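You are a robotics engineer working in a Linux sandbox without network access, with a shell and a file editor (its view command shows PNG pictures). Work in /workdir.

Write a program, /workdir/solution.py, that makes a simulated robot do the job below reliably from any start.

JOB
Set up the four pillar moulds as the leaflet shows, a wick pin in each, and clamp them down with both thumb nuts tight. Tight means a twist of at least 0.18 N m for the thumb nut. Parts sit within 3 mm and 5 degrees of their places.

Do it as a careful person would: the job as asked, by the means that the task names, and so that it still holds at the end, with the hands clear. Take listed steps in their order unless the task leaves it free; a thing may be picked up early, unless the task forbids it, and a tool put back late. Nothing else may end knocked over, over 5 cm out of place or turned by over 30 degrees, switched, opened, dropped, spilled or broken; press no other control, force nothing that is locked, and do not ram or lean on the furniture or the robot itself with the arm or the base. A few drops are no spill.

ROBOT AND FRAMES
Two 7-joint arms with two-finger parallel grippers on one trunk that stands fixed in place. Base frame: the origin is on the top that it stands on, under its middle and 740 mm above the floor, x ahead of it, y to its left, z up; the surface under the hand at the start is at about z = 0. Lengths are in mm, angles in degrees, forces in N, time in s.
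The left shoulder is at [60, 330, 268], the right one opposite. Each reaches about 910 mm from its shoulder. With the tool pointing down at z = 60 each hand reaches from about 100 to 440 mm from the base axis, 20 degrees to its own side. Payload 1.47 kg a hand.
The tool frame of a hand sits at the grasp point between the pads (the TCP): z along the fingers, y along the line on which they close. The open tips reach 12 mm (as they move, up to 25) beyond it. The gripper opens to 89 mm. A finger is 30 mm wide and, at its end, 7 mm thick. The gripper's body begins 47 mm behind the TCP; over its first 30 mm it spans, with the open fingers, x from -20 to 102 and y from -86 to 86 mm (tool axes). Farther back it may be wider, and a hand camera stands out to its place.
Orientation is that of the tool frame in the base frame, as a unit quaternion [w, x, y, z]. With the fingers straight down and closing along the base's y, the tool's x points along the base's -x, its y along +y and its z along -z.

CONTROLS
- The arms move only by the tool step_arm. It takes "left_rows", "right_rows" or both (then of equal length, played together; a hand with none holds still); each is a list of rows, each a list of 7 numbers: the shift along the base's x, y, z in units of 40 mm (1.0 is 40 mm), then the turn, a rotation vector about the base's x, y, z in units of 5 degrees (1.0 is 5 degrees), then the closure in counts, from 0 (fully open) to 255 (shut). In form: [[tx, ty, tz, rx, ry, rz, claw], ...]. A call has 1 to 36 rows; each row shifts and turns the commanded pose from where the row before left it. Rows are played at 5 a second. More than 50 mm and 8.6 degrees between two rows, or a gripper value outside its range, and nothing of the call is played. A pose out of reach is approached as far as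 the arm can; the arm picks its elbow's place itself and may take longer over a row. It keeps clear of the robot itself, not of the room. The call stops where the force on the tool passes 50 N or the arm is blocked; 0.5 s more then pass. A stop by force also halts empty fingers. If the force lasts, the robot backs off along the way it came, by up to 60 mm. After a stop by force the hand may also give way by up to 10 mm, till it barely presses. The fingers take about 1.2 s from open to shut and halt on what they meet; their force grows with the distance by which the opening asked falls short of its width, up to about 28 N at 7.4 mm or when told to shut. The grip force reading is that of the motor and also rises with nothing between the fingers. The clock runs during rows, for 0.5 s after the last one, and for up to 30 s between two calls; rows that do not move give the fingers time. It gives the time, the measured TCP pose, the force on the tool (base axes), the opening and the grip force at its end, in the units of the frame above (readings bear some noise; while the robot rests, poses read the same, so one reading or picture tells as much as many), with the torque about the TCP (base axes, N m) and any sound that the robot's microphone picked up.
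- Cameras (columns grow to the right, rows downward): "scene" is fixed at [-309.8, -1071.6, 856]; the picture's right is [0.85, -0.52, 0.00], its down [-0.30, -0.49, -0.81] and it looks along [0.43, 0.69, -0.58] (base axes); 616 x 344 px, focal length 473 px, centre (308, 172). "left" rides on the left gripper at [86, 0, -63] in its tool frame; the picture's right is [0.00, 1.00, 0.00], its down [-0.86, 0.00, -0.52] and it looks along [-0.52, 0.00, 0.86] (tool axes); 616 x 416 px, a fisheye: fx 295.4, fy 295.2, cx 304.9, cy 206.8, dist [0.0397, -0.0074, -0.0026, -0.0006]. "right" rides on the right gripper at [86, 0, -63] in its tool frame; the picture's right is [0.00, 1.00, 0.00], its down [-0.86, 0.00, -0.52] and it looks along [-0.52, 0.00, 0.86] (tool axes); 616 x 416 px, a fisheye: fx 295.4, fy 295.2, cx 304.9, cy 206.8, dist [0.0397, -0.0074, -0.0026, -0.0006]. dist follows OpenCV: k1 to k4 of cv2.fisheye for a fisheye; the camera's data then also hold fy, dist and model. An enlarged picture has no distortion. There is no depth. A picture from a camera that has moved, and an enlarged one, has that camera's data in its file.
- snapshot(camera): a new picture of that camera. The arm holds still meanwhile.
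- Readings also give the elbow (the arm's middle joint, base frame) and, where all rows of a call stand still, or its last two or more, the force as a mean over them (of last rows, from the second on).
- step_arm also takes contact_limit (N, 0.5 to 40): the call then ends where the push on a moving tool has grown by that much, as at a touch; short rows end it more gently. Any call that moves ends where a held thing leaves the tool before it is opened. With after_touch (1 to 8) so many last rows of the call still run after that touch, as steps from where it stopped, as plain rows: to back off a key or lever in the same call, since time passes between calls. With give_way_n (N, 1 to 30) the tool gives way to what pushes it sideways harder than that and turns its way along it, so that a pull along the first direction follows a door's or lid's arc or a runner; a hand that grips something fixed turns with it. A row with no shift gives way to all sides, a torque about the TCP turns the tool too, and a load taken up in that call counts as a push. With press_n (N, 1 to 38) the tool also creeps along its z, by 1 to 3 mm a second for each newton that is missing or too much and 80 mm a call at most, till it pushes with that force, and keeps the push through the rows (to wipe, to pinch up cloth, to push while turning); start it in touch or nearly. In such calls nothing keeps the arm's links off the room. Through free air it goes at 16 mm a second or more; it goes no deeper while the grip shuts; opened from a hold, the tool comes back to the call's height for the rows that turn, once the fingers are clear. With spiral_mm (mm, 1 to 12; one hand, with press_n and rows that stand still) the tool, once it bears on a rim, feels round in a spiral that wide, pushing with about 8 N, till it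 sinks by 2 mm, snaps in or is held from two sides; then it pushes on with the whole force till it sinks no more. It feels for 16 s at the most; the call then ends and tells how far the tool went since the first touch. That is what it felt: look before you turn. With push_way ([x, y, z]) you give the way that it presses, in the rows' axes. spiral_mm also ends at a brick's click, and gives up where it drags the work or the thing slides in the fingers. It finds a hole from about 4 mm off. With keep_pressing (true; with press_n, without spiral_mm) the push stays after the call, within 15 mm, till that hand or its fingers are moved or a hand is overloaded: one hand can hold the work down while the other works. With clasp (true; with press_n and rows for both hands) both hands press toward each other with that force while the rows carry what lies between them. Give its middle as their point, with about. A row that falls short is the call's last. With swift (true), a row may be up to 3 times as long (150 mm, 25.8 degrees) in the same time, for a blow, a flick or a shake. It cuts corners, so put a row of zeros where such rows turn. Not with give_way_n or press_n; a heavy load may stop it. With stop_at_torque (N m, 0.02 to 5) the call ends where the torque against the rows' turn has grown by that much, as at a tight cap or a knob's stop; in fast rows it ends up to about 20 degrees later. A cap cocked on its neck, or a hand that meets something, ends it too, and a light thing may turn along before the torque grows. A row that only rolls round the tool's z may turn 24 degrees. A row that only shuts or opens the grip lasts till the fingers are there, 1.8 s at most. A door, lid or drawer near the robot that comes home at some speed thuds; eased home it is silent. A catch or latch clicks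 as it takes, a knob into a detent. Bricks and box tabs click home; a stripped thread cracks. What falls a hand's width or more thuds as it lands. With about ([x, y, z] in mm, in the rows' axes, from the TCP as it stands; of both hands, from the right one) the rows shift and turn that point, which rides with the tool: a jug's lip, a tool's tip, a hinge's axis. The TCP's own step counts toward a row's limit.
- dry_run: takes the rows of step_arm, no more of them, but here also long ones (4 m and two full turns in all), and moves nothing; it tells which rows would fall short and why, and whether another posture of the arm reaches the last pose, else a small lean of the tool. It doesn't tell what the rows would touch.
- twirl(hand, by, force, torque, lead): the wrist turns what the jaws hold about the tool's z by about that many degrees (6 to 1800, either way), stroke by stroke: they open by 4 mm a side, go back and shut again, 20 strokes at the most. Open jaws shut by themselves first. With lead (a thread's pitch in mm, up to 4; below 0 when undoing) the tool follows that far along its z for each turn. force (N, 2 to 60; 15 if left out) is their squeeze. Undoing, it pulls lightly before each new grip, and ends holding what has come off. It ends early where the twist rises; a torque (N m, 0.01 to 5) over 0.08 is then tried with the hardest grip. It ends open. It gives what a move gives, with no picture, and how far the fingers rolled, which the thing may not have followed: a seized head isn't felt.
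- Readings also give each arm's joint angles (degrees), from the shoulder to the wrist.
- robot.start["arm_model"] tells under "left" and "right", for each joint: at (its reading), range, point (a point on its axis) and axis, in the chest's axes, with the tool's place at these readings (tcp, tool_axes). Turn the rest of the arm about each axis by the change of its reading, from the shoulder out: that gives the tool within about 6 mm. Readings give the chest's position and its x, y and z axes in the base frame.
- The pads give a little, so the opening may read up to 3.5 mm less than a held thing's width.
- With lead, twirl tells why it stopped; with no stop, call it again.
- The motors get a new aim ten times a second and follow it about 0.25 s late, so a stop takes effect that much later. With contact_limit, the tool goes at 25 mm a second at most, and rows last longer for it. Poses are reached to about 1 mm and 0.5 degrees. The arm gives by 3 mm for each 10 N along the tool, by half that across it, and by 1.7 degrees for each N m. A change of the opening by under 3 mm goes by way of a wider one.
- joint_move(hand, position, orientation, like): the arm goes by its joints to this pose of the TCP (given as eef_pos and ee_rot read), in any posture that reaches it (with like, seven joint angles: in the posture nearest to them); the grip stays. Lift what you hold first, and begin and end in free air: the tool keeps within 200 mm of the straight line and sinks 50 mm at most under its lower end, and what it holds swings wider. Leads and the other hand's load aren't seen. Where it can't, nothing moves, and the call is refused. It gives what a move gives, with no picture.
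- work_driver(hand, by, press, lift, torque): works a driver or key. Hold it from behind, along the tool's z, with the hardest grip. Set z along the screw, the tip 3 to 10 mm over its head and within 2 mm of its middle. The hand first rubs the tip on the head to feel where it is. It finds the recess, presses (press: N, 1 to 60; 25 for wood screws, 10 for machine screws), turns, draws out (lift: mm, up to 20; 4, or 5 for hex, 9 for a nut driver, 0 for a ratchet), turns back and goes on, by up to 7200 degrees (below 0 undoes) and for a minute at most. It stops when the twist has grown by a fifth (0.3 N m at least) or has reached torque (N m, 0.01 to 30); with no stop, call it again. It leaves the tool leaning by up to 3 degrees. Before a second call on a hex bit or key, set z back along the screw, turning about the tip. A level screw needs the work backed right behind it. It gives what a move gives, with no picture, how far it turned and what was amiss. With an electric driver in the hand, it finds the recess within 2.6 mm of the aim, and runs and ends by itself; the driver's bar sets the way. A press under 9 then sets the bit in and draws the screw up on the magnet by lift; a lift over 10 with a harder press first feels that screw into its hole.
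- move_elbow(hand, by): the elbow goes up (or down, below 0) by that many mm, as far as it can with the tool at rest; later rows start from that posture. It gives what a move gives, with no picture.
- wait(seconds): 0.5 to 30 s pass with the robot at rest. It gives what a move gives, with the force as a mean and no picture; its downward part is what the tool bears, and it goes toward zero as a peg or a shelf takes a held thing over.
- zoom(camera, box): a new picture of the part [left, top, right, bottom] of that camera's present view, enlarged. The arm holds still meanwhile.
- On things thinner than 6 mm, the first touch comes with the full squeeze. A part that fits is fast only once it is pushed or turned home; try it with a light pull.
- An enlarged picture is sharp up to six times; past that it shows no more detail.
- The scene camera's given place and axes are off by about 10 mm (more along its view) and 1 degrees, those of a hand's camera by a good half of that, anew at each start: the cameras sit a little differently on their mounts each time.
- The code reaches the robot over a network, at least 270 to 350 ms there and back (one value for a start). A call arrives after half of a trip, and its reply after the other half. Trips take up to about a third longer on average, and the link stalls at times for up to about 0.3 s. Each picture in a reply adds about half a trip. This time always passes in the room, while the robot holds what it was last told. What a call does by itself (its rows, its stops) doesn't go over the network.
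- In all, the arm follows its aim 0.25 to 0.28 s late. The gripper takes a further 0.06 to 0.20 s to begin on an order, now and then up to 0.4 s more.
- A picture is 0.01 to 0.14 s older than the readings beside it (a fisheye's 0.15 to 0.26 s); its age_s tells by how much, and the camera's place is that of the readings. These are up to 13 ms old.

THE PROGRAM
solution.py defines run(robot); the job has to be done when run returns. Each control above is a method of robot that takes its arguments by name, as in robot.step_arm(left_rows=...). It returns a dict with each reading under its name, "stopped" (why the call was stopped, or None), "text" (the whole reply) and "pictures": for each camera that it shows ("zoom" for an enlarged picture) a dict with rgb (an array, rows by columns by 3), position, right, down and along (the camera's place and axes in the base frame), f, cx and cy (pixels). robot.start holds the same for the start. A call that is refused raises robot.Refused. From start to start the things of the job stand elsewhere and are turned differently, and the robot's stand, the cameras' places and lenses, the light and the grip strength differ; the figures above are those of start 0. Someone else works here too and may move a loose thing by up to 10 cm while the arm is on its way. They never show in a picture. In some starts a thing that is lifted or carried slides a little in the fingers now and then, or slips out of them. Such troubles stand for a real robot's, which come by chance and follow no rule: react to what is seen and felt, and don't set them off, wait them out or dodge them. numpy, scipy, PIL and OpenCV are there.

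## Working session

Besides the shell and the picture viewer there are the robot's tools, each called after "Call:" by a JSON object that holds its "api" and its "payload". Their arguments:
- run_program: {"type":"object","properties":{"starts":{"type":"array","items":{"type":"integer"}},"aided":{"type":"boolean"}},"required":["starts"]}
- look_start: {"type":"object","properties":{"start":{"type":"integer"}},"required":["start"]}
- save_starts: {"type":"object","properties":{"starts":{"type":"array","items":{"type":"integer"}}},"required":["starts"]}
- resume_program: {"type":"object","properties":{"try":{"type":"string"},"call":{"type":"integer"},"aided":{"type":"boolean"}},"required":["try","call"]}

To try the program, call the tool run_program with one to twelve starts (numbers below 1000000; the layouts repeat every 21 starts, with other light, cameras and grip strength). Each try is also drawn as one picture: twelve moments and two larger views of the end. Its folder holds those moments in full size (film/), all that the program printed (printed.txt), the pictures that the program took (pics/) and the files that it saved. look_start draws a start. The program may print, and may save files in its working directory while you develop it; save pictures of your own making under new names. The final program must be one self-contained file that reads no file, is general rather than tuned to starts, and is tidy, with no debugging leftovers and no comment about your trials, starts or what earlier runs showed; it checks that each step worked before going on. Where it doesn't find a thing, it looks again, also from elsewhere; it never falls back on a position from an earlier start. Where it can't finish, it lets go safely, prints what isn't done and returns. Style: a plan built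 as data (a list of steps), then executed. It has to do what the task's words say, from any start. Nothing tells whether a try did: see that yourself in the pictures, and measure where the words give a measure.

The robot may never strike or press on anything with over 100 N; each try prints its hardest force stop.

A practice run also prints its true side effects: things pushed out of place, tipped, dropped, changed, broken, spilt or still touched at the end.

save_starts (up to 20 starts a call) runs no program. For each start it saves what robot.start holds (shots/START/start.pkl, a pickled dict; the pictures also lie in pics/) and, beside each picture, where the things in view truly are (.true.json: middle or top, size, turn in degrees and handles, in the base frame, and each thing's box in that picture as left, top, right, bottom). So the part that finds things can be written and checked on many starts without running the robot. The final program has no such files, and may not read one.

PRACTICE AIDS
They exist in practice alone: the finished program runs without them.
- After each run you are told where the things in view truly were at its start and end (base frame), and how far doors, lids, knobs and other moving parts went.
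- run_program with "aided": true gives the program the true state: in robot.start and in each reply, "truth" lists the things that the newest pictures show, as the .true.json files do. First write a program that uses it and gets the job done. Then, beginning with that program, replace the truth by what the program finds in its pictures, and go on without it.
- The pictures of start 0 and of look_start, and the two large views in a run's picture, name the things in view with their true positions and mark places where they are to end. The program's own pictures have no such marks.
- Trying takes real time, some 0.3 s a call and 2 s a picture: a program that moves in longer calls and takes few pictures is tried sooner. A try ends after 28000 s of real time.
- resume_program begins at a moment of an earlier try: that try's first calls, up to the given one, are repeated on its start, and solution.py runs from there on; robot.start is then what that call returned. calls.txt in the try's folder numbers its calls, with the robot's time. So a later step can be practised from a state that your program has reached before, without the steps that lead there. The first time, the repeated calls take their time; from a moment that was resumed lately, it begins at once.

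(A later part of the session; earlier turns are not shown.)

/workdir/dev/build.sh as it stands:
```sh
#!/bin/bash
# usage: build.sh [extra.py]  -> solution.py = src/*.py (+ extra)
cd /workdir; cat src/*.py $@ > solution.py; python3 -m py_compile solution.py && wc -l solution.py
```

```bash
cd /workdir; cat src/f_survey.py src/g_scene.py
```

```text
# ------------------------------------------------------------ finding things

HUES = {"red": (2, 12), "yellow": (48, 13), "green": (135, 30), "blue": (224, 14)}     # middle and half width
CELL = 2.0
MAP_X, MAP_Y = np.arange(-120, 781, CELL), np.arange(-720, 721, CELL)
MAP = np.stack(np.broadcast_arrays(MAP_X[None], MAP_Y[:, None], 0.0), -1)
SIGHT = 420.0        # how far to the side a camera still sees well
SURE = 0.55          # the quality of a fit that can be believed


def from_above(view, image, z, stride=1):
    """A view's image drawn onto the level z of the map, and where it is seen well."""
    grid = MAP[::stride, ::stride] + UP * z
    near = np.hypot(*(grid - view.eye.at).T[:2]).T < SIGHT
    pixels = np.full((*near.shape, 2), -9.0)
    pixels[near] = view.project(grid[near])
    return view.sample(image, pixels), view.shows(pixels)


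def grey_shares(view):
    """Each pixel's shares of red, green and blue, with the colour cast of the light taken out."""
    rgb = np.float32(view.rgb) + 3
    shares = rgb / rgb.mean(axis=2, keepdims=True)
    greyish = (np.ptp(shares, axis=2) < 0.35) & (rgb[..., 1] > 70)
    return shares / np.median(shares[greyish], axis=0) if greyish.any() else shares


def tint(view, colour):
    """How clearly each pixel has this colour, from 0 to 1."""
    hue, saturation, _ = cv2.split(cv2.cvtColor(grey_shares(view), cv2.COLOR_RGB2HSV))
    middle, width = HUES[colour]
    return np.clip((saturation - 0.15) / 0.2, 0, 1) * np.clip((width - np.abs(wrap(hue - middle))) / 6 + 1, 0, 1)


def edge_field(views, z, channel):
    """The edges that the views agree on at level z, as complex numbers.

    Their angle is that of the gradient; for the grey channel it is doubled, so that the sign drops out.
    """
    total, count = 0, 0.7
    for view in views:
        value, seen = from_above(view, tint(view, channel) if channel in HUES else np.float32(view.rgb).mean(axis=2), z)
        slope = cv2.Sobel(value, -1, 1, 0) + 1j * cv2.Sobel(value, -1, 0, 1)
        size = np.abs(slope) + 1e-6
        edge = slope / (size + (1.2 if channel in HUES else cv2.blur(value, (9, 9)) / 4 + 10))
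        seen = ndimage.binary_erosion(seen)
        total = total + seen * (edge * slope / size if channel == "grey" else edge)
        count = count + seen
    return total / count


def match(edges, shape, half, yaw, blur):
    """How well a circle (half = radius) or a rectangle (half = two half sides) fits at each cell."""
    reach = int((np.linalg.norm(half) + 3 * blur) / CELL) + 2
    local = np.stack(np.meshgrid(*[np.arange(-reach, reach + 1) * CELL] * 2), -1) @ turn_z(yaw)[:2, :2]
    gap = np.linalg.norm(local, axis=2) - half[0] if len(half) == 1 else outside(*(np.abs(local) - half).T).T
    normal = np.gradient(gap, axis=1) + 1j * np.gradient(gap, axis=0)
    normal = normal / (np.abs(normal) + 1e-6)
    weight = np.exp(-0.5 * (gap / blur) ** 2)
    kernel = (normal ** 2 if shape.channel == "grey" else -shape.sign * normal) * weight / weight.sum()
    return sum(cv2.filter2D(np.float32(take(edges)), -1, np.float32(take(kernel)), borderType=cv2.BORDER_CONSTANT)
               for take in (np.real, np.imag))


def best_places(edges, shape, half, count, blur=1.6, yaws=(0,)):
    """The poses on the table at which an outline fits best."""
    score, best_yaw = np.full(edges.shape, -1, np.float32), np.zeros(edges.shape)
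    for yaw in yaws:
        fitness = match(edges, shape, np.array(half), yaw, blur)
        best_yaw[fitness > score] = yaw
        score = np.maximum(score, fitness)
    keep_off = np.maximum(np.array(half * 2) * 1.3 if len(half) == 1 else np.array(half) * 0.15, 14) / CELL
    places = []
    for _ in range(count):
        row, column = np.unravel_index(np.argmax(score), score.shape)
        places.append(Pose(MAP[row, column], turn_z(best_yaw[row, column])))
        cv2.ellipse(score, ((int(column), int(row)), tuple(2 * keep_off), best_yaw[row, column]), -1, -1)
    return places


def nearest_views(views, pose, count=5):
    """The views that show a place best."""
    at = pose.at[None] + UP * 10
    showing = [view for view in views if view.shows(view.project(at))[0] and apart(view.eye.at, pose.at) < SIGHT]
    return sorted(showing, key=lambda view: np.linalg.norm(view.eye.at - pose.at) / view.focal[0])[:count]


def ways(pose, *names):
    """Freedoms for a fit: shifts along a pose's own axes (x, y, z) and turns about them (X, Y, Z)."""
    return [np.roll([*pose.axes[:, "xyz".index(name.lower())], 0, 0, 0], 3 * name.isupper()) for name in names]


def has_spokes(views, place, colour):
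    """Whether the ring at a place is a cap: its three spokes make the brightness swing round it."""
    angle = np.radians(np.arange(0, 360, 5))
    circle = place.at + np.column_stack([np.cos(angle), np.sin(angle), 0 * angle]) * (RING_RADIUS[colour] + 0.5) / 2 + UP * 14
    swings = []
    for view in nearest_views(views, place, 3):
        level = np.log(view.sample(view.rgb, view.project(circle)) + 15.0)
        swings.append(np.abs(np.exp(3j * np.outer([1, 2], angle)) @ level).sum(axis=0).max() / len(angle))
    return np.median(swings or [0]) > 0.11


def is_black(views, place):
    """Whether the thing at a place is without colour, as a nut is."""
    points = place.at + np.array([[8, 0, 18], [-8, 0, 18], [0, 8, 18], [0, -8, 18]])
    colours = [view.sample(view.rgb, view.project(points)).mean(axis=0) for view in nearest_views(views, place, 3)]
    return bool(colours) and np.median([np.ptp(rgb) / (rgb.max() + 25) for rgb in colours]) < 0.24


def guesses(part, views, free):
    """Poses that a part may stand in, on the cells that are `free`, with the freedoms and spans to try them by."""
    shape, flat = part.shape, [SHIFT_X, SHIFT_Y]
    if part.kind == "plate":
        places = best_places(edge_field(views, 14, "light") * free, shape, PLATE_HALF, 2, 3, range(0, 180, 3))
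        return [(place @ Pose(0 * UP, turn_z(flip)), ways(place, *"xyZ"), [14, 5, 2]) for place in places for flip in (0, 180)]
    if part.kind == "bar":
        places = best_places(edge_field(views, 22, "grey") * free, shape, BAR_HALF, 3, 2.5, range(0, 180, 2))
        return [(place @ Pose(UP * (rest + 7), turn([roll, 0, 0])) @ Pose(-7 * UP), ways(place, *"xyZzY"), [12, 5, 1.5, 0, 0])
                for place in places for rest in (0, 7, 14) for roll in (0, 90)]
    level, radius, count = {"tube": (90, part.radius - 1.3, 4), "pin": (3, DISC_RADIUS, 24),
                            "nut": (14, NUT_RADIUS, 10)}.get(part.kind, (14, part.radius, 3))
    places = best_places(edge_field(views, level, shape.channel) * free, shape, (radius,), count)
    if part.kind in RINGS:
        places = [place for place in places if has_spokes(views, place, part.colour) == (part.kind == "cap")]
    return [(place, flat, [6, 6]) for place in places if part.kind != "nut" or is_black(views, place)]


def locate(parts, views, others=(), free=True):
    """Find these parts in the views, clear of the `others`; returns those that were not found."""
    blocks = [block for other in others for block in other.blocks()]
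    free = free & np.all([block.beside(MAP) > 2 for block in blocks] + [np.ones(MAP.shape[:2], bool)], axis=0)
    fits = []
    for name, part in {str(part): part for part in parts}.items():
        for pose, freedoms, spans in guesses(part, views, free):
            fits.append((name, fit(part.shape, pose, nearest_views(views, pose), freedoms, spans, blocks)))
    missing, taken = list(parts), list(others)
    for name, found in sorted(fits, key=lambda item: -item[1].quality):
        part = next((part for part in missing if str(part) == name), None)
        if part and found.quality > SURE - 0.1 * (part.kind in RINGS) and not any(other.overlaps(found.pose) for other in taken):
            part.pose = found.pose
            log("found", part, found.pose.at, found.pose.lean, found.quality)
            missing.remove(part)
            taken.append(part)
    return missing


def learn_mounts(mounts, views, rings, passes):
    """Calibrate the cameras on coloured parts; each pass has a span to search and the least quality that counts."""
    for span, least in passes:
        sightings = []
        for part in rings:
            fits = [fit(part.shape, part.pose, [view], [SHIFT_X, SHIFT_Y], [span, span])
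                    for view in nearest_views(views, part.pose, len(views))]
            sightings.append((part, [found.scans[0] for found in fits if found.quality > least
                                     and found.scans[0].share > 0.8 and found.scans[0].scale < 1.9]))
        calibrate(mounts, [(part, scans) for part, scans in sightings if len(scans) > 1])
    for view in views:
        view.open_pixels = view.mask_hand()


def rough_rings(views):
    """Places of the feet and caps, as far as they show before the cameras are calibrated."""
    return [Part("cap" if has_spokes(views, place, colour) else "foot", colour, place) for colour in COLOURS
            for place in best_places(edge_field(views, 12, colour), shape_of("cap", colour), (RING_RADIUS[colour],), 2, 4)]


def find_leaflet(views, parts):
    """The pose of the middle of the leaflet's lower edge."""
    free = (MAP[..., 0] > 250) & np.all([block.beside(MAP) > 14 for part in parts for block in part.blocks()], axis=0)
    places = best_places(edge_field(views, 0, "grey") * free, LEAFLET_SHAPE, (0.1, LEAFLET_HALF), 12, 2, range(-40, 41, 2))
    fits = [fit(LEAFLET_SHAPE, place, nearest_views(views, place, 6), ways(place, *"xyZ"), [4, 30, 1]) for place in places]
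    return max(fits, key=lambda found: found.quality - 3e-4 * abs(found.pose.at[1]))


def bare_table(view):
    """The pixels that show nothing but table: its colour, and no edge."""
    level = cv2.GaussianBlur(np.log(np.float32(view.rgb) + 25), (0, 0), 1.0)
    slope = np.hypot(cv2.Sobel(level, -1, 1, 0), cv2.Sobel(level, -1, 0, 1)).max(axis=2)
    colourful = np.ptp(cv2.blur(grey_shares(view), (3, 3)), axis=2) > 0.3
    smooth = cv2.morphologyEx(view.open_pixels * ((slope < 0.16) & ~colourful), cv2.MORPH_OPEN, np.ones((3, 3)))
    _, labels, stats, _ = cv2.connectedComponentsWithStats(smooth, connectivity=4)
    return np.uint8(smooth & (stats[:, cv2.CC_STAT_AREA] > 6000)[labels])


class Clutter:
    """The room that other things may take up: all that no camera has seen past onto the bare table."""

    STRIDE, LEVEL, LEVELS = 2, 12.0, 26

    def __init__(self, views, parts, leaflet):
        pictures = []          # 1 for bare table, 2 for what is known and 0 for anything else
        for view in views:
            rest = view.blank(np.ones_like(view.open_pixels), [LEAFLET_SHAPE.samples[:, 0]], leaflet, 4)
            for part in parts:
                view.blank(rest, part.hulls(), part.pose, 5)
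            pictures.append(np.uint8(np.where(rest, bare_table(view), 2)))
        self.map = MAP[::self.STRIDE, ::self.STRIDE]
        self.solid = np.zeros((self.LEVELS + 3, *self.map.shape[:2]), bool)
        standing = (self.map[..., 0] > 0) & np.all([block.beside(self.map) > 22 for block in ROBOT_BLOCKS], axis=0)
        for level in range(self.LEVELS):
            drawn = [from_above(view, picture, level * self.LEVEL, self.STRIDE) for view, picture in zip(views, pictures)]
            blocked, bare, known = (sum(np.int8(shown & (image == value)) for image, shown in drawn) for value in range(3))
            standing = standing & (bare < np.clip((bare + blocked) / 3, 1, 2)) & ((blocked > 0) | (known == 0))
            self.solid[level] = standing = standing if level else ndimage.binary_opening(standing, np.ones((3, 3)))
        self.forget([])

    def forget(self, parts):
        """Clear the cells on which these parts stand."""
        for block in (block for part in parts for block in part.blocks()):
            self.solid[:, block.beside(self.map) < 8] = False
        self.distances = ndimage.distance_transform_edt(~self.solid, (self.LEVEL, *[CELL * self.STRIDE] * 2))

    def distance(self, points):
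        cells = (points - self.map[0, 0]) / [CELL * self.STRIDE, CELL * self.STRIDE, self.LEVEL]
        return ndimage.map_coordinates(self.distances, cells.T[::-1], order=1, mode="nearest")
# ------------------------------------------------------ room, routes and grasps

TILTS = (0, 10, -10, 20, -20, 30, 40)
LEAST_ROOM = 3.0
LEAFLET_DEPTH = 195.0        # its stand reaches back to the wall


class Scene:
    """Where everything is."""

    def __init__(self):
        self.parts = []
        self.leaflet = self.clutter = None

    def of_kind(self, kind):
        return [part for part in self.parts if part.kind == kind]

    @property
    def plate(self):
        return self.of_kind("plate")[0]

    def blocks(self, without=()):
        return [block for part in self.parts if part not in without for block in part.blocks()]

    def room(self, points, blocks):
        """The least distance from these points to anything that they could meet, the table left out."""
        low, high = points.min(axis=0), points.max(axis=0)
        middle, span = (low + high) / 2, np.linalg.norm((high - low)[:2]) / 2
        gaps = [block.distance(points).min() for block in [*blocks, *ROBOT_BLOCKS]
                if block.top > low[2] - 1 and block.beside(middle) < span + 30]
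        if self.leaflet:
            back, along, up = self.leaflet.inverse().apply(points).T
            sine, cosine = np.sin(np.radians(LEAFLET_LEAN)), np.cos(np.radians(LEAFLET_LEAN))
            gaps += [outside(up * sine - back * cosine, np.abs(along) - LEAFLET_HALF, up - LEAFLET_LENGTH * cosine).min() - 3,
                     self.leaflet.at[0] + LEAFLET_DEPTH - high[0], self.clutter.distance(points).min()]
        return float(min([30, *gaps]))


def arm_room(side, points):
    """How far these points of a hand stay outside the margins that the arms keep from their columns."""
    return min((np.hypot(*(points - at)[:, :2].T) - np.where((name != side) & (points[:, 2] > 150), 125, 80)).min()
               for name, at in SHOULDER.items())


def tool_yaw(pose):
    return heading(pose.axes[:, 1]) - 90


def spin(side, pose):
    """The tool's yaw against its arm's direction; the wrist cannot turn through 0."""
    return (tool_yaw(pose) - heading(pose.at - SHOULDER[side])) % 360


def arc(side, start, goal, height, pull):
    """Poses that go up, swing about the arm's base, drawn in by `pull`, and come down."""
    ends = np.array([(apart(pose.at, SHOULDER[side]), heading(pose.at - SHOULDER[side]), spin(side, pose),
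                      max(pose.at[2], height)) for pose in (start, goal)])
    leans = [turn_z(-tool_yaw(pose)) @ pose.axes for pose in (start, goal)]
    lean = turn_between(*leans)
    outward, around, twist, rise = ends[1] - ends[0]
    length = np.linalg.norm([abs(outward) + 3.2 * abs(pull), np.radians(around) * ends[:, 0].max(), rise])
    count = int(max(length / 36, np.hypot(around + twist, np.linalg.norm(lean)) / 7)) + 3
    poses = []
    for share in np.interp(np.arange(count + 1), [0, 1, count - 1, count], [0, 0.5 / (count - 1), 1 - 0.5 / (count - 1), 1]):
        radius, direction, own, z = ends[0] + share * (ends[1] - ends[0])
        at = SHOULDER[side] * [1, 1, 0] + turn_z(direction) @ [radius - pull * np.sin(np.pi * share), 0, z]
        poses.append(Pose(at, turn_z(direction + own) @ turn(share * lean) @ leans[0]))
    return poses + [goal]


def routes(scene, side, start, goal, body, without=()):
    """Ways from one pose to another on which the hand and its load (`body`) touch nothing, the shortest first."""
    blocks = scene.blocks(without)
    lowest = STUD_TOP + 12 - min(pose.apply(body)[:, 2].min() - pose.at[2] for pose in (start, goal))
    at_ends = min(12, *(scene.room(pose.apply(body), blocks) - 1 for pose in (start, goal)))
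    for height, pull in ((0, 0), (0, 70), (0, -70), (290, 0), (290, 70), (360, 0), (290, 150), (360, 100), (360, -100), (420, 60)):
        poses = arc(side, start, goal, max(height, lowest), pull)
        if all(posture(side, pose) for pose in poses[::2]) \
                and all(arm_room(side, pose.apply(body)) > -8 for pose in poses) \
                and all(scene.room(pose.apply(body), blocks) >= at_ends for pose in poses):
            yield poses


def open_width(part, play):
    return min(FULL_OPENING, round(part.width + 2 * play))


def grip_pose(part, at, tips, yaw, tilt):
    """The tool with its pads about the vertical through a point and their lowest corner at the height `tips`."""
    tool = tool_pose([*at[:2], tips], yaw, tilt)
    along, corner = tool.axes[:, 2], 15 * abs(tool.axes[2, 0])
    return tool.shifted(UP * corner - along * (tip_reach(part.width) + 0.4) + min(part.height / 3, 12) * along * [1, 1, 0])


def grips(part, tilt):
    """Tool poses of this tilt in which the fingers would hold a part as it now lies."""
    pose = part.pose
    if part.kind == "bar":
        middle = pose.apply(UP * part.height / 2)
        tips = middle[2] - (part.height + 2 * part.radius - part.width) / 2 + GRIP_Z["bar"]
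        return [grip_pose(part, middle, tips, pose.yaw + flip, tilt) for flip in (0, 180)]
    return [grip_pose(part, pose.at, pose.at[2] + GRIP_Z[part.kind], yaw, tilt) for yaw in range(0, 360, 10)]


def setting_down(part, hold, seat):
    """Tool poses that bring a part, held like this, to a seat; it may be turned there as far as it is alike all round."""
    yaws = (0, 180) if part.kind == "bar" else range(0, 360, 10)
    return [Pose(seat.at, turn_z(yaw) @ seat.axes) @ hold.inverse() for yaw in yaws]


def rated(scene, part, side, tools, play, at):
    """Those of the tool poses that have room and reach, each with its cost; the part is at `at` meanwhile."""
    blocks = [block for block in scene.blocks([part]) if not block.is_under(at)]
    hands = [hand_points(open_width(part, gap), 5) for gap in (0, play)]
    options = []
    for tool in tools:
        if not 8 < spin(side, tool) < 352:
            continue
        shut, spread = (tool.apply(points) for points in hands)
        margin = min(arm_room(side, spread + UP * rise) for rise in (0, 110))
        room = min(scene.room(points, blocks) for points in (shut, spread)) if margin > -6 and shut[:, 2].min() > 1 else 0
        postures = [posture(side, tool.shifted(UP * rise)) for rise in (0, 160)] if room >= LEAST_ROOM else [None]
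        if all(postures):
            strain = max(strain for _, strain in postures)
            options.append((tool, max(20 - room, 0) ** 2 / 8 + max(12 - margin, 0) + 0.06 * strain + 0.4 * max(strain - 90, 0)))
    return options


@dataclass
class Grasp:
    part: Part
    side: str
    pick: Pose           # the tool where it takes the part
    drop: Pose           # and where it lets go, if that is settled
    cost: float

    def is_like(self, other):
        return self.side == other.side and np.linalg.norm(turn_between(self.pick.axes, other.pick.axes)) < 25


def grasps(scene, part, seat, tilts, busy):
    """Ways to take a part and, if a seat is given, to bring it there; the best first.  `busy` is the side now at work."""
    found = []
    for tilt in tilts:
        if found and min(grasp.cost for grasp in found) < 0.8 * abs(tilt) - 3:
            continue
        for side in SIDES:
            picks = rated(scene, part, side, grips(part, tilt), 7, part.pose.at)
            drops = [(None, 0)]
            if picks and seat:
                hold = picks[0][0].inverse() @ Pose(part.pose.at, turn_z(part.pose.yaw if part.kind == "bar" else 0))
                drops = rated(scene, part, side, setting_down(part, hold, seat), 5, seat.at)
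            for pick, pick_cost in picks if drops else ():
                costs = [cost + (0.015 * abs(spin(side, drop) - spin(side, pick)) if drop else 0) for drop, cost in drops]
                total = pick_cost + min(costs) + 0.8 * abs(tilt) + 3 * (side != busy)
                found.append(Grasp(part, side, pick, drops[np.argmin(costs)][0], total))
    distinct = []
    for grasp in sorted(found, key=lambda grasp: grasp.cost):
        if not any(grasp.is_like(other) for other in distinct):
            distinct.append(grasp)
    return distinct


def free_spots(scene, part, near):
    """Places on the table with room all round for a part, the best first."""
    spots = MAP[::15, ::15].reshape(-1, 3)
    spots = spots[(spots[:, 0] > 150) & (np.abs(spots[:, 1]) < 420)]
    blocks = scene.blocks([part]) + ROBOT_BLOCKS
    back, along, _ = scene.leaflet.inverse().apply(spots).T
    room = np.min([block.beside(spots) for block in blocks] + [scene.clutter.distance(spots), scene.leaflet.at[0] + 60 - spots[:, 0],
                                                              outside(-back, np.abs(along) - LEAFLET_HALF)], axis=0)
    merit = np.minimum(room, 110) - 0.06 * np.linalg.norm(spots - near * [1, 1, 0], axis=1)
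    return [spots[index] for index in np.argsort(-merit) if room[index] > part.radius + 25]
```

```bash
cd /workdir; cat src/h_hands.py src/i_survey.py
```

```text
# --------------------------------------------------- carrying and setting down

MIRROR = {"left": 1, "right": -1}
SAFE_Z = 118.0       # finger tips at this height pass over every loose part
FLAT = [SHIFT_X, SHIFT_Y]


class Astray(Trouble):
    """A part is not where it was thought to be."""

    def __init__(self, part):
        super().__init__(f"the {part} is not where it was")
        self.part = part


def outline(part, pose):
    return pose.apply(np.concatenate(part.hulls()))


def rest_pose(side):
    return tool_pose([200, 700 * MIRROR[side], 380], -110 * MIRROR[side])


class Hands:
    """Both arms, one at work and the other out of the way, and what the working one holds."""

    def __init__(self, robot, scene):
        self.link, self.scene = Link(robot), scene
        self.arms = {side: Arm(self.link, side) for side in SIDES}
        self.arm = None
        self.load = self.hold = None       # the part in the hand, and its pose in the tool frame

    def unfold(self):
        """Bring both arms from wherever they are to their rest poses."""
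        for arm in self.arms.values():
            arm.move(Pose([*arm.pose.at[:2], max(arm.pose.at[2], 360)], arm.pose.axes))
        waiting = [side for side in SIDES[::-1] if not self.arms[side].jump(rest_pose(side))]
        if not all(self.arms[side].jump(rest_pose(side)) for side in waiting):
            raise Trouble("the arms found no way to their rest poses")

    def park(self):
        if self.arm and not self.try_travel(rest_pose(self.arm.side)):
            self.rise(380)
            if not self.arm.jump(rest_pose(self.arm.side)):
                raise Trouble(f"the {self.arm.side} arm found no way aside")
        self.arm = None

    def use(self, side):
        if self.arm is not self.arms[side]:
            self.park()
        self.arm = self.arms[side]

    def rise(self, height):
        """Go straight up."""
        pose = self.arm.pose
        if pose.at[2] < height:
            self.arm.play(self.arm.rows_along([pose.shifted(UP * min(20, height - pose.at[2]))], 10))
            self.arm.play(self.arm.rows_along([Pose([*pose.at[:2], height], pose.axes)]))

    def body(self):
        """Points all over the hand and its load, in the tool frame."""
        points = hand_points(round(max(self.arm.opening, FULL_OPENING - CLAW_STEP * self.arm.claw)), 10)
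        return np.vstack([points, self.hold.apply(surface(self.load.hulls(), 8))]) if self.load else points

    def route(self, goal, onward=()):
        """A clear way to a pose from which the arm can go on through the `onward` poses, or None."""
        arm = self.arm
        for _, poses in zip(range(3), routes(self.scene, arm.side, arm.pose, goal, self.body(), [self.load])):
            if arm.reaches([*poses[::1 + len(poses) // 12], *poses[-2:], *onward]):
                return poses
        return None

    def try_travel(self, goal, onward=()):
        poses = self.route(goal, onward)
        if poses:
            self.arm.move(*poses)
        return bool(poses)

    def travel(self, goal):
        if not self.try_travel(goal):
            raise Trouble(f"the {self.arm.side} arm found no route")

    def look_at(self, points, yaws, height=75.0):
        """An enlarged picture of these points from above, with the first of the tool yaws that will do; or None."""
        self.arm.aim_fingers(FULL_OPENING)
        middle = [*(points.min(axis=0) + points.max(axis=0))[:2] / 2, max(points[:, 2].max() + height, 175)]
        for yaw in yaws:
            goal = tool_pose(middle + turn_z(yaw) @ [15, 0, 0], yaw)
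            if 8 < spin(self.arm.side, goal) < 352 and self.scene.room(goal.apply(self.body()), self.scene.blocks()) > 10 \
                    and self.try_travel(goal):
                return self.arm.zoom(points)
        return None

    def sight(self, part, pick):
        """Find a part under the hand anew; gives the view and the pose for the grip, moved along with the part."""
        view = self.arm.snapshot()
        freedoms, spans = (FLAT, [5, 5]) if part.upright and part.kind != "bar" else ([*FLAT, TURN_Z], [4, 4, 1])
        found = fit(part.shape, part.pose, [view], freedoms, spans, self.scene.blocks([part]))
        log("see", part, found.pose.at - part.pose.at, found.quality, view=view, items=[(part.shape, found.pose)])
        if found.quality < 0.5:
            raise Astray(part)
        pick, part.pose = found.pose @ part.pose.inverse() @ pick, found.pose
        return view, pick

    def approach(self, options):
        """Go over the part by the first of the grasps that the arm can carry through, and give that one."""
        first = options[0].side
        for grasp in [*[option for option in options if option.side == first][:5], *options[:12]]:
            self.use(grasp.side)
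            self.arm.aim_fingers(open_width(grasp.part, 7))
            lowest = grasp.pick.apply(self.body())[:, 2].min()
            onward = [grasp.pick]
            if grasp.drop:
                onward += [*arc(grasp.side, grasp.pick, grasp.drop, 230, 0)[::6], grasp.drop.shifted(UP * 90), grasp.drop]
            if self.try_travel(grasp.pick.shifted(UP * (max(SAFE_Z, grasp.part.top + 10) - lowest)), onward):
                log("==", grasp.part, grasp.side, grasp.cost, tool_yaw(grasp.pick), 180 - grasp.pick.lean, self.link.readings["time"])
                return grasp
        return None

    def take(self, grasp, review):
        """Take a part from the pose over it; `review` is shown the picture of its surroundings."""
        part, arm = grasp.part, self.arm
        view, pick = self.sight(part, grasp.pick)
        review(view, part)
        over = UP * (part.top + 8 - pick.apply(self.body())[:, 2].min())
        if arm.pose.at[2] > (pick.at + over)[2] + 30:
            arm.move(pick.shifted(over))
            _, pick = self.sight(part, pick)
        arm.settle(pick.shifted(over), 0.7)
        if arm.feel(pick, 6):
            raise Trouble(f"the fingers met something at the {part}")
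        arm.set_fingers(0)
        log("grip", arm.opening, arm.reading("finger_force"), arm.pose.at - pick.at, arm.reading("ft_force"))
        if abs(arm.opening + 1.2 - part.width) > 3.2:
            raise Astray(part)
        self.load, self.hold = part, arm.pose.inverse() @ part.pose
        self.hold.at[1] -= self.hold.apply(UP * part.height / 2)[1]
        arm.move(arm.pose.shifted(UP * 12), stride=6)

    @property
    def load_pose(self):
        return self.arm.pose @ self.hold

    def holds_on(self):
        return self.arm.opening > self.load.width - 4

    def measure_load(self, view):
        """Find how the part sits in the fingers now, as it may have slid; it is then blanked from the view."""
        part, tool = self.load, view.tool
        if not self.holds_on():
            raise Astray(part)
        view.open_pixels = view.frame_mask()
        pads, across = tool.apply(UP * 12), tool.axes[:, 1]
        fits = []
        for slide, rock in ((0, 0), (7, 0), (14, 0), (21, 0), (0, 8), (0, -8), (8, 8), (8, -8)):
            if fits and (fits[0].quality > 0.8 or slide + abs(rock) > part.height * 0.8 + 4):
                continue
            pose = Pose(pads - UP * slide, turn(across * rock)) @ (tool @ self.hold).shifted(-pads)
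            freedoms = [ways(tool, "z")[0], [*np.cross(np.radians(across), pose.at - pads), *across], *ways(tool, "y", "x")]
            count = 3 if part.kind in ("pin", "bar") else 4          # their place along the pads does not show
            fits.append(fit(part.shape, pose, [view], freedoms[:count], [5, 5, 0, 3][:count], guesses=3))
        found = max(fits, key=lambda found: found.quality - 0.003 * np.linalg.norm(found.pose.at - fits[0].pose.at))
        hold = tool.inverse() @ found.pose
        log("hold", hold.at - self.hold.at, turn_between(self.hold.axes, hold.axes), found.quality, len(fits), view=view, items=[(part.shape, found.pose)])
        self.hold = hold
        view.open_pixels = view.blank(view.mask_hand(), part.hulls(), found.pose)
        return found.quality

    def see_load(self, beyond):
        """An enlarged picture of the load and of the points `beyond` it, with the load measured in it."""
        points = np.vstack([outline(self.load, self.load_pose), beyond])
        view = self.arm.snapshot() if self.load.kind == "bar" else self.arm.zoom(np.vstack([points, points - UP * 12]))
        if self.measure_load(view) < 0.5:
            raise Trouble(f"the {self.load} does not sit well in the fingers")
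        return view

    def tool_for(self, seat, like):
        """The tool pose near `like` that brings the load upright onto a seat."""
        held = like @ self.hold
        axes = turn(unit(np.cross(held.axes[:, 2], UP)) * held.lean) @ held.axes
        if self.load.kind == "bar":
            axes = turn_z(held.yaw + wrap(2 * (seat.yaw - held.yaw)) / 2)
        return Pose(seat.at, axes) @ self.hold.inverse()

    def let_go(self):
        part, arm = self.load, self.arm
        part.pose = self.load_pose
        self.load = None
        arm.set_fingers(open_width(part, 5))
        clear = part.top + 6 - arm.pose.apply(self.body())[:, 2].min()
        arm.play(arm.rows_along([arm.pose.shifted(UP * clear)], 12) + [[0, 0, 0.6, 0, 0, 0, arm.claw]])

    def put_aside(self):
        """Stand the load on a free spot of the table."""
        part, side = self.load, self.arm.side
        upright = self.tool_for(Pose(0 * UP), self.arm.pose) @ self.hold
        for spot in free_spots(self.scene, part, self.scene.plate.pose.at)[:40:4]:
            options = rated(self.scene, part, side, setting_down(part, self.hold, Pose(spot, upright.axes)), 5, spot)
            for drop, _ in sorted(options, key=lambda option: option[1])[:9:4]:
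                if self.try_travel(drop.shifted(UP * 110), [drop]):
                    return self.lower_onto(Pose(spot, (drop @ self.hold).axes), drop)
        raise Trouble(f"there is no place to put the {part} down")

    def lower_onto(self, spot, drop):
        self.see_load(np.zeros((0, 3)))
        down = self.tool_for(spot, drop)
        self.arm.move(down.shifted(UP * 16), stride=25)
        self.arm.settle(down.shifted(UP * 16), 0.8)
        self.arm.feel(down.shifted(-UP * 5), 4, 2.5)
        part = self.load
        self.let_go()
        part.pose = Pose([*part.pose.at[:2], 0], spot.axes)


# ---------------------------------------------------------------- the survey

STATIONS = [(330, 520, 200), (130, 560, 130), (450, 430, 60), (590, 400, 180), (330, 250, 180), (170, 100, 170),
            (350, 0, 90), (430, 130, 20)]        # x, y and tool yaw of the left camera; the right one's are mirrored
STATION_Z, STATION_TILT = 410.0, 20.0


def station_pose(side, station, twist):
    x, y, yaw = station
    tool = tool_pose(np.zeros(3), (yaw + twist) * MIRROR[side], STATION_TILT)
    return tool.shifted([x, y * MIRROR[side], STATION_Z] - tool.apply(CAMERA_ON_TOOL.at))


def station_views(hands, twist=0, near=None, count=2 * len(STATIONS)):
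    """Pictures from over the table: from all stations, or from those nearest to a point."""
    poses = [(side, station_pose(side, station, twist)) for side in SIDES[::-1] for station in STATIONS]
    if near is not None:
        reach = sorted(apart(pose.at, near) for _, pose in poses)[count - 1]
        poses = [(side, pose) for side, pose in poses if apart(pose.at, near) <= reach]
    views = []
    for side, pose in sorted(poses, key=lambda item: hands.arms[item[0]] is not hands.arm):
        hands.use(side)
        hands.arm.aim_fingers(FULL_OPENING)
        if hands.try_travel(pose):
            views.append(hands.arm.snapshot())
            log("station", side, view=views[-1])
    return views


def close_views(hands, side):
    """Enlarged pictures of one coloured part from all round, to calibrate a camera on."""
    hands.use(side)
    rings = [part for part in hands.scene.parts if part.kind in RINGS]
    views = []
    for ring in sorted(rings, key=lambda ring: apart(ring.pose.at, (270, 30 * MIRROR[side])))[:3]:
        direction = heading(ring.pose.at - SHOULDER[side])
        points = ring.pose.apply(np.concatenate(ring.hulls()) * 1.3)
        for angle in (30, 130, 230, 330):
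            view = hands.look_at(points, [direction + angle], 160)
            if view and fit(ring.shape, ring.pose, [view], FLAT, [5, 5]).quality > 0.5:
                views.append(view)
                log("close", side, view=view, items=[(ring.shape, ring.pose)])
        if len(views) >= 3:
            break
    return views


def survey(hands):
    """Calibrate the cameras and find the kit, the leaflet and whatever else takes up room."""
    scene, mounts = hands.scene, [arm.mount for arm in hands.arms.values()]
    hands.unfold()
    views = station_views(hands)
    rings = rough_rings(views)
    learn_mounts(mounts, views, rings, ((16, 0.3), (6, 0.5), (3, 0.7)))
    groups = [[Part(kind, colour) for kind in RINGS for colour in COLOURS], [Part("plate")],
              [Part("tube", colour) for colour in COLOURS], [Part("bar")], [Part("pin") for _ in range(4)],
              [Part("nut") for _ in range(2)]]
    parts = []
    for twist in (35, -35, None):
        for index, group in enumerate(groups):
            groups[index] = locate(group, views, parts)
            parts += [part for part in group if part not in groups[index]]
        missing = [str(part) for group in groups for part in group]
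        if not missing:
            break
        if twist is None:
            raise Stuck(f"not found: {', '.join(missing)}")
        views += station_views(hands, twist)
    scene.parts, scene.leaflet = parts, find_leaflet(views, parts).pose
    log("leaflet", scene.leaflet.at, scene.leaflet.yaw)
    scene.clutter = Clutter(views, parts, scene.leaflet)
    for side in sorted(SIDES, key=lambda side: side != hands.arm.side):
        views += close_views(hands, side)
    learn_mounts(mounts, views, [part for part in parts if part.kind in RINGS], ((5, 0.6), (1.5, 0.7)))
    log("mounts", *[mount.error for mount in mounts])
```

```bash
cd /workdir; cat src/j_job.py src/k_plan.py; cat dev/dbg.py dev/resume.py dev/ov.py
```

```text
# ----------------------------------------------------------------- the steps

SUPPORT = {"pin": "foot", "tube": "foot", "cap": "tube"}
SEATED = 1.4         # a part that is no higher than this over its seat is home


class Job:
    """The state of the work, and the actions that the plan's steps name."""

    def __init__(self, robot):
        self.scene = Scene()
        self.hands = Hands(robot, self.scene)
        self.filled = {}         # the part in each place, by its kind and that place
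        self.vouched = []        # parts that were found again where a review had doubted them
        self.decoys = []         # places where something only looked like a part from afar

    def seat(self, kind, place):
        along = 0 if kind == "bar" else place if kind == "nut" else RECESS_AT[place]
        return self.scene.plate.pose @ Pose([along, 0, SEAT_Z[kind]])

    def loose(self):
        return [part for part in self.scene.parts if part not in self.filled.values() and part is not self.hands.load]

    def exposed(self):
        """The parts that no other covers."""
        stacks = {place: part for (_, place), part in self.filled.items()}
        return self.loose() + list(stacks.values())

    def move_plate(self, pose):
        change = pose @ self.scene.plate.pose.inverse()
        for part in [self.scene.plate, *self.filled.values()]:
            part.pose = change @ part.pose

    def presence(self, part, views, span=3):
        """How well a part shows where it is thought to be; 1 if these views do not show that place."""
        freedoms = [*FLAT, TURN_Z] if part.kind in ("plate", "bar") or not part.upright else FLAT
        found = fit(part.shape, part.pose, nearest_views(views, part.pose, 3), freedoms, [span, span, 1][:len(freedoms)],
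                    self.scene.blocks([part]))
        return found.quality if found.scans and max(scan.share for scan in found.scans) > 0.5 else 1.0

    def review(self, view, target):
        """Make sure that the parts round one that is about to be taken have not been moved."""
        for part in self.loose():
            if part is not target and part not in self.vouched and apart(part.pose.at, target.pose.at) < 180:
                quality = self.presence(part, [view])
                log("review", part, quality, quiet=quality > 0.5, view=view if quality < 0.5 else None, items=[(part.shape, part.pose)])
                if quality < 0.25:
                    raise Astray(part)

    def look_again(self, lost):
        """Find a part that has gone astray, and any other that is no longer in its place."""
        hands, plate, views, was = self.hands, self.scene.plate, [], lost.pose
        for twist, count in ((0, 4), (35, 16), (-35, 16)):
            views += station_views(hands, twist, was.at, count)
            if self.presence(plate, views) < 0.45 or lost is plate:
                found = Part("plate")
                if not locate([found], views):
                    self.move_plate(found.pose)
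            strays = [part for part in self.exposed() if part is not plate and (part is lost or self.presence(part, views) < 0.35)]
            before = {part: part.pose for part in strays}
            free = np.all([np.ones(MAP.shape[:2], bool)] + [np.linalg.norm(MAP - at, axis=2) > 25 for at in self.decoys], axis=0)
            missing = locate(strays, views, [part for part in self.scene.parts if part not in strays], free)
            log("again", lost, [str(part) for part in strays], [str(part) for part in missing])
            for part in strays:
                if apart(part.pose.at, before[part].at) > 6:
                    self.filled = {key: value for key, value in self.filled.items() if value is not part}
            self.scene.clutter.forget(strays)
            if not any(part in self.loose() for part in missing):
                break
        else:
            raise Stuck(f"the {missing[0]} is nowhere to be seen")
        if apart(lost.pose.at, was.at) < 6:
            if lost in self.vouched:
                self.decoys.append(was.at * [1, 1, 0])
            self.vouched.append(lost)

    def recover(self, trouble):
        """Get the hand free and the picture of the scene right after something went wrong."""
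        hands = self.hands
        lost = trouble.part if isinstance(trouble, Astray) else None
        if hands.load and not hands.holds_on():
            lost, hands.load.pose = hands.load, hands.load_pose
            hands.load = None
        elif hands.load is None and hands.arm.claw > 250:
            hands.arm.set_fingers(open_width(lost, 7) if lost else FULL_OPENING)
        hands.rise(190 if hands.load is None else 250)
        if hands.load:
            hands.put_aside()
        if lost:
            self.look_again(lost)

    # -- fetching

    def fetch(self, kind, colour, seat):
        """Take a loose part of this kind, by a grasp that also suits its seat; gives the tool pose there."""
        hands = self.hands
        parts = [part for part in self.loose() if part.kind == kind and part.colour in (None, colour)]
        busy = hands.arm and hands.arm.side
        if kind == "bar":
            self.study_bar(parts[0])
        for _ in range(2):
            tilts = (0,) if kind == "nut" else [tilt for tilt in TILTS if abs(tilt) <= 20]
            options = [grasps(self.scene, part, seat, tilts, busy) for part in parts if part.upright]
            options = min(filter(None, options), key=lambda options: options[0].cost, default=None)
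            grasp = options and options[0].cost < 45 and hands.approach(options)
            if grasp:
                hands.take(grasp, self.review)
                return grasp.drop
            self.shift(parts)
        raise Trouble(f"no grasp brings the {parts[0]} to its place")

    def shift(self, parts):
        """Stand one of these parts on a free spot, where it is easier to take."""
        hands = self.hands
        options = [grasps(self.scene, part, None, TILTS, hands.arm and hands.arm.side) for part in parts]
        for choice in sorted(filter(None, options), key=lambda options: options[0].cost):
            grasp = hands.approach(choice)
            if grasp:
                hands.take(grasp, self.review)
                return hands.put_aside()
        raise Trouble(f"the fingers cannot get at the {parts[0]}")

    def study_bar(self, bar):
        """Look closely at both ends of the bar, to tell just how it lies."""
        hands, views = self.hands, []
        middle = bar.pose.apply(UP * bar.height / 2)
        hands.use("left" if middle[1] > 0 else "right")
        for end in (-1, 1):
            points = outline(bar, bar.pose)[np.concatenate(bar.hulls())[:, 0] * end > 70]
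            yaws = sorted((bar.pose.yaw + angle for angle in (50, 130, 230, 310, 90, 270)), key=lambda yaw: abs(wrap(yaw + 40 * end)))
            views.append(hands.look_at(np.vstack([points + 10, points - 10]), yaws, 140))
        views = [view for view in views if view]
        level = Pose(middle, turn_z(bar.pose.yaw))
        fits = [fit(bar.shape, level @ Pose(UP * rise, turn([roll, pitch, 0])) @ Pose(-7 * UP), views, ways(level, *"xyzZYX"),
                    [5, 4, 4, 0, 0, 0], self.scene.blocks([bar]))
                for roll in (0, 90) for rise, pitch in ((7 - middle[2], 0), (21 - middle[2], 0), (15 - middle[2], 3), (15 - middle[2], -3))]
        found = max(fits, key=lambda found: found.quality)
        for view in views:
            log("study", found.pose.at, found.pose.yaw, found.pose.lean, [round(f.quality, 2) for f in fits], view=view, items=[(bar.shape, found.pose)])
        if found.quality < 0.45:
            raise Astray(bar)
        bar.pose = found.pose

    def study_studs(self):
        """Look closely at the tops of both studs, and take the plate's place from them."""
        hands, tops = self.hands, []
        hands.use("left" if self.scene.of_kind("bar")[0].pose.at[1] > 0 else "right")
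        for along in (-STUD_AT, STUD_AT):
            top = self.scene.plate.pose @ Pose([along, 0, STUD_TOP])
            points = top.apply([[10, 10, 0], [-10, -10, 0], [10, -10, -24], [-10, 10, -24]])
            view = hands.look_at(points, tool_yaw(hands.arm.pose) + np.array([0, 45, -45, 90, -90, 180]), 60)
            found = fit(STUD_SHAPE, top, [view] if view else [], FLAT, [4, 4])
            log("stud", found.pose.at - top.at, found.quality, view=view, items=[(STUD_SHAPE, found.pose)])
            if found.quality < 0.45:
                raise Astray(self.scene.plate)
            tops.append(found.pose.at)
        log("studs apart", apart(*tops))
        self.move_plate(Pose((tops[0] + tops[1]) / 2 * [1, 1, 0], turn_z(heading(tops[1] - tops[0]))))

    # -- setting in

    def find_seat(self, view, kind, place):
        """The seat's pose, as a picture from over it shows what the part goes into."""
        seat, plate = self.seat(kind, place), self.scene.plate
        if kind == "bar":
            return seat
        support = self.filled.get((SUPPORT.get(kind), place), plate)
        shape, pose = (STUD_SHAPE, seat.shifted(UP * (STUD_TOP - seat.at[2]))) if kind == "nut" else (support.shape, support.pose)
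        blocks = [block for block in self.scene.blocks([self.hands.load, support]) if not block.is_under(seat.at)]
        found = fit(shape, pose, [view], FLAT, [3, 3], blocks)
        log("seat", found.pose.at - pose.at, found.quality, found.points, view=view, items=[(shape, found.pose)])
        if found.quality < 0.45:
            raise Astray(support)
        if support is plate:
            self.move_plate(plate.pose.shifted(found.pose.at - pose.at))
            return self.seat(kind, place)
        support.pose = found.pose
        return Pose([*support.pose.at[:2], seat.at[2]], seat.axes)

    def bring(self, kind, place, drop):
        """Carry the load over its seat and let it down till it touches; gives the seat."""
        hands, arm, seat = self.hands, self.hands.arm, self.seat(kind, place)
        entry = ENTRY_Z[kind] - SEAT_Z[kind]
        stack = max([ENTRY_Z[kind]] + [block.top for block in self.scene.blocks([hands.load]) if block.is_under(seat.at)])
        hover = hands.tool_for(seat, drop).shifted(UP * (stack + 30 - seat.at[2]))
        if apart(arm.pose.at, hover.at) < 12:
            arm.move(arm.pose.shifted(UP * (hover.at[2] - arm.pose.at[2])), hover, stride=15)
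        else:
            hands.travel(hover)
        seat = self.find_seat(hands.see_load(outline(hands.load, seat.shifted(UP * entry))), kind, place)
        seated = hands.tool_for(seat, drop)
        if not rated(self.scene, hands.load, arm.side, [seated.shifted(UP)], 3, seat.at):
            raise Trouble(f"the {hands.load} has slid too far in the fingers")
        ready = seated.shifted(UP * (entry + 4))
        arm.move(Pose([*ready.at[:2], arm.pose.at[2] - 3], ready.axes), ready, stride=25)
        arm.settle(ready)
        log("ready", arm.pose.at - ready.at, turn_between(ready.axes, arm.pose.axes))
        arm.feel(seated.shifted(-UP * 6), 5, 2.5)
        log("touch", arm.pose.at - seated.at, arm.reading("ft_force"))
        return seat

    def push_home(self, seat, search):
        """Tell whether the load is on its seat, after a light push and, if allowed, a search by touch."""
        hands, arm, kind = self.hands, self.hands.arm, self.hands.load.kind

        def gap():
            return hands.load_pose.at[2] - seat.at[2]

        if gap() > SEATED:
            arm.still(4, press_n=8, push_way=[0, 0, -1])
            log("press", gap(), arm.reading("ft_force"))
        if gap() > SEATED:
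            hands.see_load(np.zeros((0, 3)))
        if gap() > ENTRY_Z[kind] - SEAT_Z[kind] - 1.5 and search:
            arm.still(2, press_n=10, spiral_mm=3, push_way=[0, 0, -1])
            log("spiral", gap(), arm.reading("ft_force"), self.hands.link.readings["text"][-70:])
        if not hands.holds_on():
            raise Astray(hands.load)
        return -3 < gap() <= SEATED

    def confirm(self, part, seat):
        """See that a part which was let go stands on its seat."""
        hands, points = self.hands, outline(part, seat)
        for angle in (None, 70, -140):
            if part.kind == "bar":
                view = hands.look_at(points[::1], [seat.yaw + 90, seat.yaw - 90], 110 + (angle or 0) / 3) and hands.arm.snapshot()
            else:
                view = hands.arm.zoom(points) if angle is None else hands.look_at(points, [tool_yaw(hands.arm.pose) + angle])
            blocks = [block for block in self.scene.blocks([part]) if not block.is_under(seat.at)]
            found = fit(part.shape, part.pose, [view] if view else [], [*FLAT, SHIFT_Z, TURN_X, TURN_Y], [2, 2, 3, 0, 0], blocks, 4)
            log("check", found.pose.at - seat.at, found.pose.lean, found.quality, view=view, items=[(part.shape, found.pose)])
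            if found.quality > 0.55 and np.linalg.norm((found.pose.at - seat.at) * [1, 1, 0.8]) < 3 and found.pose.lean < 4:
                part.pose = seat
                return
        if found.quality < 0.7:
            raise Astray(part)
        part.pose = found.pose
        raise Trouble(f"the {part} is not on its seat")

    def set_in(self, kind, place):
        """Put a part of this kind in its place."""
        if kind == "bar":
            self.study_studs()
        drop = self.fetch(kind, place, self.seat(kind, place))
        part = self.hands.load
        for attempt in range(4):
            seat = self.bring(kind, place, drop)
            if self.push_home(seat, attempt > 0):
                self.hands.let_go()
                self.confirm(part, Pose(seat.at, turn_z(part.pose.yaw)))
                self.filled[kind, place] = part
                return
        raise Trouble(f"the {part} would not go in")

    def screw_on(self, kind, place):
        drop = self.fetch(kind, place, self.seat(kind, place))
        self.bring(kind, place, drop)
        log("nut", self.hands.hold.at)
        raise Stuck("experiment")


# ------------------------------------------------------------------ the plan

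@dataclass(frozen=True)
class Step:
    action: object       # the method of Job that does it
    kind: str
    place: object = None

    def __str__(self):
        where = f" at the {self.place} mould" if self.place in COLOURS else ""
        return f"{self.action.__name__.replace('_', ' ')} the {self.kind}{where}"


PLAN = [*(Step(Job.set_in, kind, colour) for kind in ("foot", "pin", "tube", "cap") for colour in COLOURS),
        Step(Job.set_in, "bar"),
        Step(Job.screw_on, "nut", -STUD_AT), Step(Job.screw_on, "nut", STUD_AT)]
ATTEMPTS = 6


def remaining(job):
    return [step for step in PLAN if (step.kind, step.place) not in job.filled]


def work(job):
    """Do the first open step till none is left; a mishap may open an earlier one again."""
    failures = dict.fromkeys(PLAN, 0)
    trouble = None
    while remaining(job):
        step = remaining(job)[0]
        try:
            if trouble:
                job.recover(trouble)
                trouble = None
            else:
                log("STEP", step, job=job)
                step.action(job, step.kind, step.place)
                job.vouched.clear()
        except Trouble as new:
            print(f"{step}: {new}")
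            log("TROUBLE", new)
            trouble = new
            failures[step] += 1
            if failures[step] >= ATTEMPTS:
                raise Stuck(f"could not {step}") from new


def run(robot):
    job = Job(robot)
    try:
        survey(job.hands)
        work(job)
        job.hands.park()
        print("The moulds are set up and clamped.")
    except (Stuck, Trouble, robot.Refused) as reason:
        print(f"Stopped: {reason}. Not done: {'; '.join(map(str, remaining(job)))}.")
import pickle
np.set_printoptions(precision=2,suppress=True,linewidth=200)
_N=[0]
_C=[0]; _call=Link.call
def _counted(self,control,**k):
    _C[0]+=1; return _call(self,control,**k)
Link.call=_counted
def _P(p): return (p.at,p.axes)
def dump_state(job):
    h=job.hands; sc=job.scene
    pickle.dump(dict(parts=[(p.kind,p.colour,_P(p.pose)) for p in sc.parts],leaflet=_P(sc.leaflet),solid=np.packbits(sc.clutter.solid),shape=sc.clutter.solid.shape,
        filled={k:sc.parts.index(p) for k,p in job.filled.items()},side=h.arm and h.arm.side,
        arms={s:(a.mount.error,np.mean(a.biases,axis=0),a.claw,{k:v for k,v in a.lens.items() if k!='rgb'}) for s,a in h.arms.items()}),open('s%04d.pkl'%_C[0],'wb'))
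def log(*a,view=None,items=(),quiet=False,job=None):
    if quiet: return
    tag=''
    if job: dump_state(job); tag='call %d t=%d'%(_C[0],job.hands.link.readings['time'])
    if view is not None:
        _N[0]+=1; tag='[%03d]'%_N[0]
        im=view.rgb.copy()
        cv2.drawContours(im,cv2.findContours(view.open_pixels,cv2.RETR_LIST,cv2.CHAIN_APPROX_NONE)[0],-1,(0,255,255),1)
        for shape,pose in items:
            P=shape.seen_from(pose.inverse().apply(view.eye.at),np.linalg.norm(view.eye.at-pose.at)<.45*view.focal[0])[0]
            if len(P):
              for u,v in view.project(pose.apply(P)):
                if 0<=u<im.shape[1] and 0<=v<im.shape[0]: cv2.circle(im,(int(round(u)),int(round(v))),1,(255,0,255),-1)
        cv2.putText(im,tag+str(a[0]),(5,20),0,.7,(255,255,0),2)
        cv2.imwrite('o%03d.jpg'%_N[0],im[...,::-1])
        pickle.dump(dict(rgb=view.rgb,position=view.given.at,right=view.given.axes[:,0],down=view.given.axes[:,1],along=view.given.axes[:,2],f=view.focal[0],fy=view.focal[1],cx=view.centre[0],cy=view.centre[1],dist=view.distortion,model='fisheye' if view.distortion is not None else None,error=view.mount.error,opening=view.opening,poses=[(p.at,p.axes) for _,p in items]),open('v%03d.pkl'%_N[0],'wb'))
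    open('log.txt','a').write(' '.join(str(round(x,2)) if isinstance(x,float) else str(x) for x in (*a,tag))+'\n')
# resume.py RUN CALL [extra.py]: build solution.py that goes on from a saved state
import sys,base64,zlib,subprocess
run,call=sys.argv[1],int(sys.argv[2])
blob=base64.b64encode(zlib.compress(open(f'/workdir/runs/{run}/s{call:04d}.pkl','rb').read())).decode()
open('/tmp/res.py','w').write(f'''
import base64,zlib
_S=pickle.loads(zlib.decompress(base64.b64decode("{blob}")))
_C[0]={call}
def _arm_init(self,link,side):
    self.link,self.side,self.mount=link,side,Mount()
    self.mount.error,b,self.claw,lens=_S['arms'][side]; self.biases=[b]*20; self.lens=dict(lens,rgb=np.zeros((416,616,3),np.uint8))
Arm.__init__=_arm_init
_job_init=Job.__init__
def _init(job,robot):
    _job_init(job,robot); sc=job.scene; h=job.hands
    if 'left_eef_pos' not in h.link.readings: h.link.call('wait',seconds=0.5)
    sc.parts=[Part(k,c,Pose(*p)) for k,c,p in _S['parts']]; sc.leaflet=Pose(*_S['leaflet'])
    c=sc.clutter=Clutter.__new__(Clutter); c.map=MAP[::2,::2]; c.solid=np.unpackbits(_S['solid'])[:np.prod(_S['shape'])].reshape(_S['shape'])>0; c.forget([])
    job.filled={{k:sc.parts[i] for k,i in _S['filled'].items()}}; h.arm=h.arms.get(_S['side'])
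Job.__init__=_init
def survey(hands): pass
''')
subprocess.run(['/workdir/dev/build.sh','dev/dbg.py','/tmp/res.py',*sys.argv[3:]])
import sys,cv2,numpy as np
# ov.py RUN cols n1 n2 ...
r=sys.argv[1]; cols=int(sys.argv[2]); ims=[cv2.imread(f'/workdir/runs/{r}/o{int(n):03d}.jpg') for n in sys.argv[3:]]
sc=1 if len(ims)<=4 else .75
ims=[cv2.resize(i,None,fx=sc,fy=sc,interpolation=cv2.INTER_AREA) for i in ims if i is not None]
h=max(i.shape[0] for i in ims); w=max(i.shape[1] for i in ims); rows=(len(ims)+cols-1)//cols
W=np.zeros((h*rows,w*cols,3),np.uint8)
for k,i in enumerate(ims): W[k//cols*h:k//cols*h+i.shape[0],k%cols*w:k%cols*w+i.shape[1]]=i
cv2.imwrite('/tmp/t.png',W)
```

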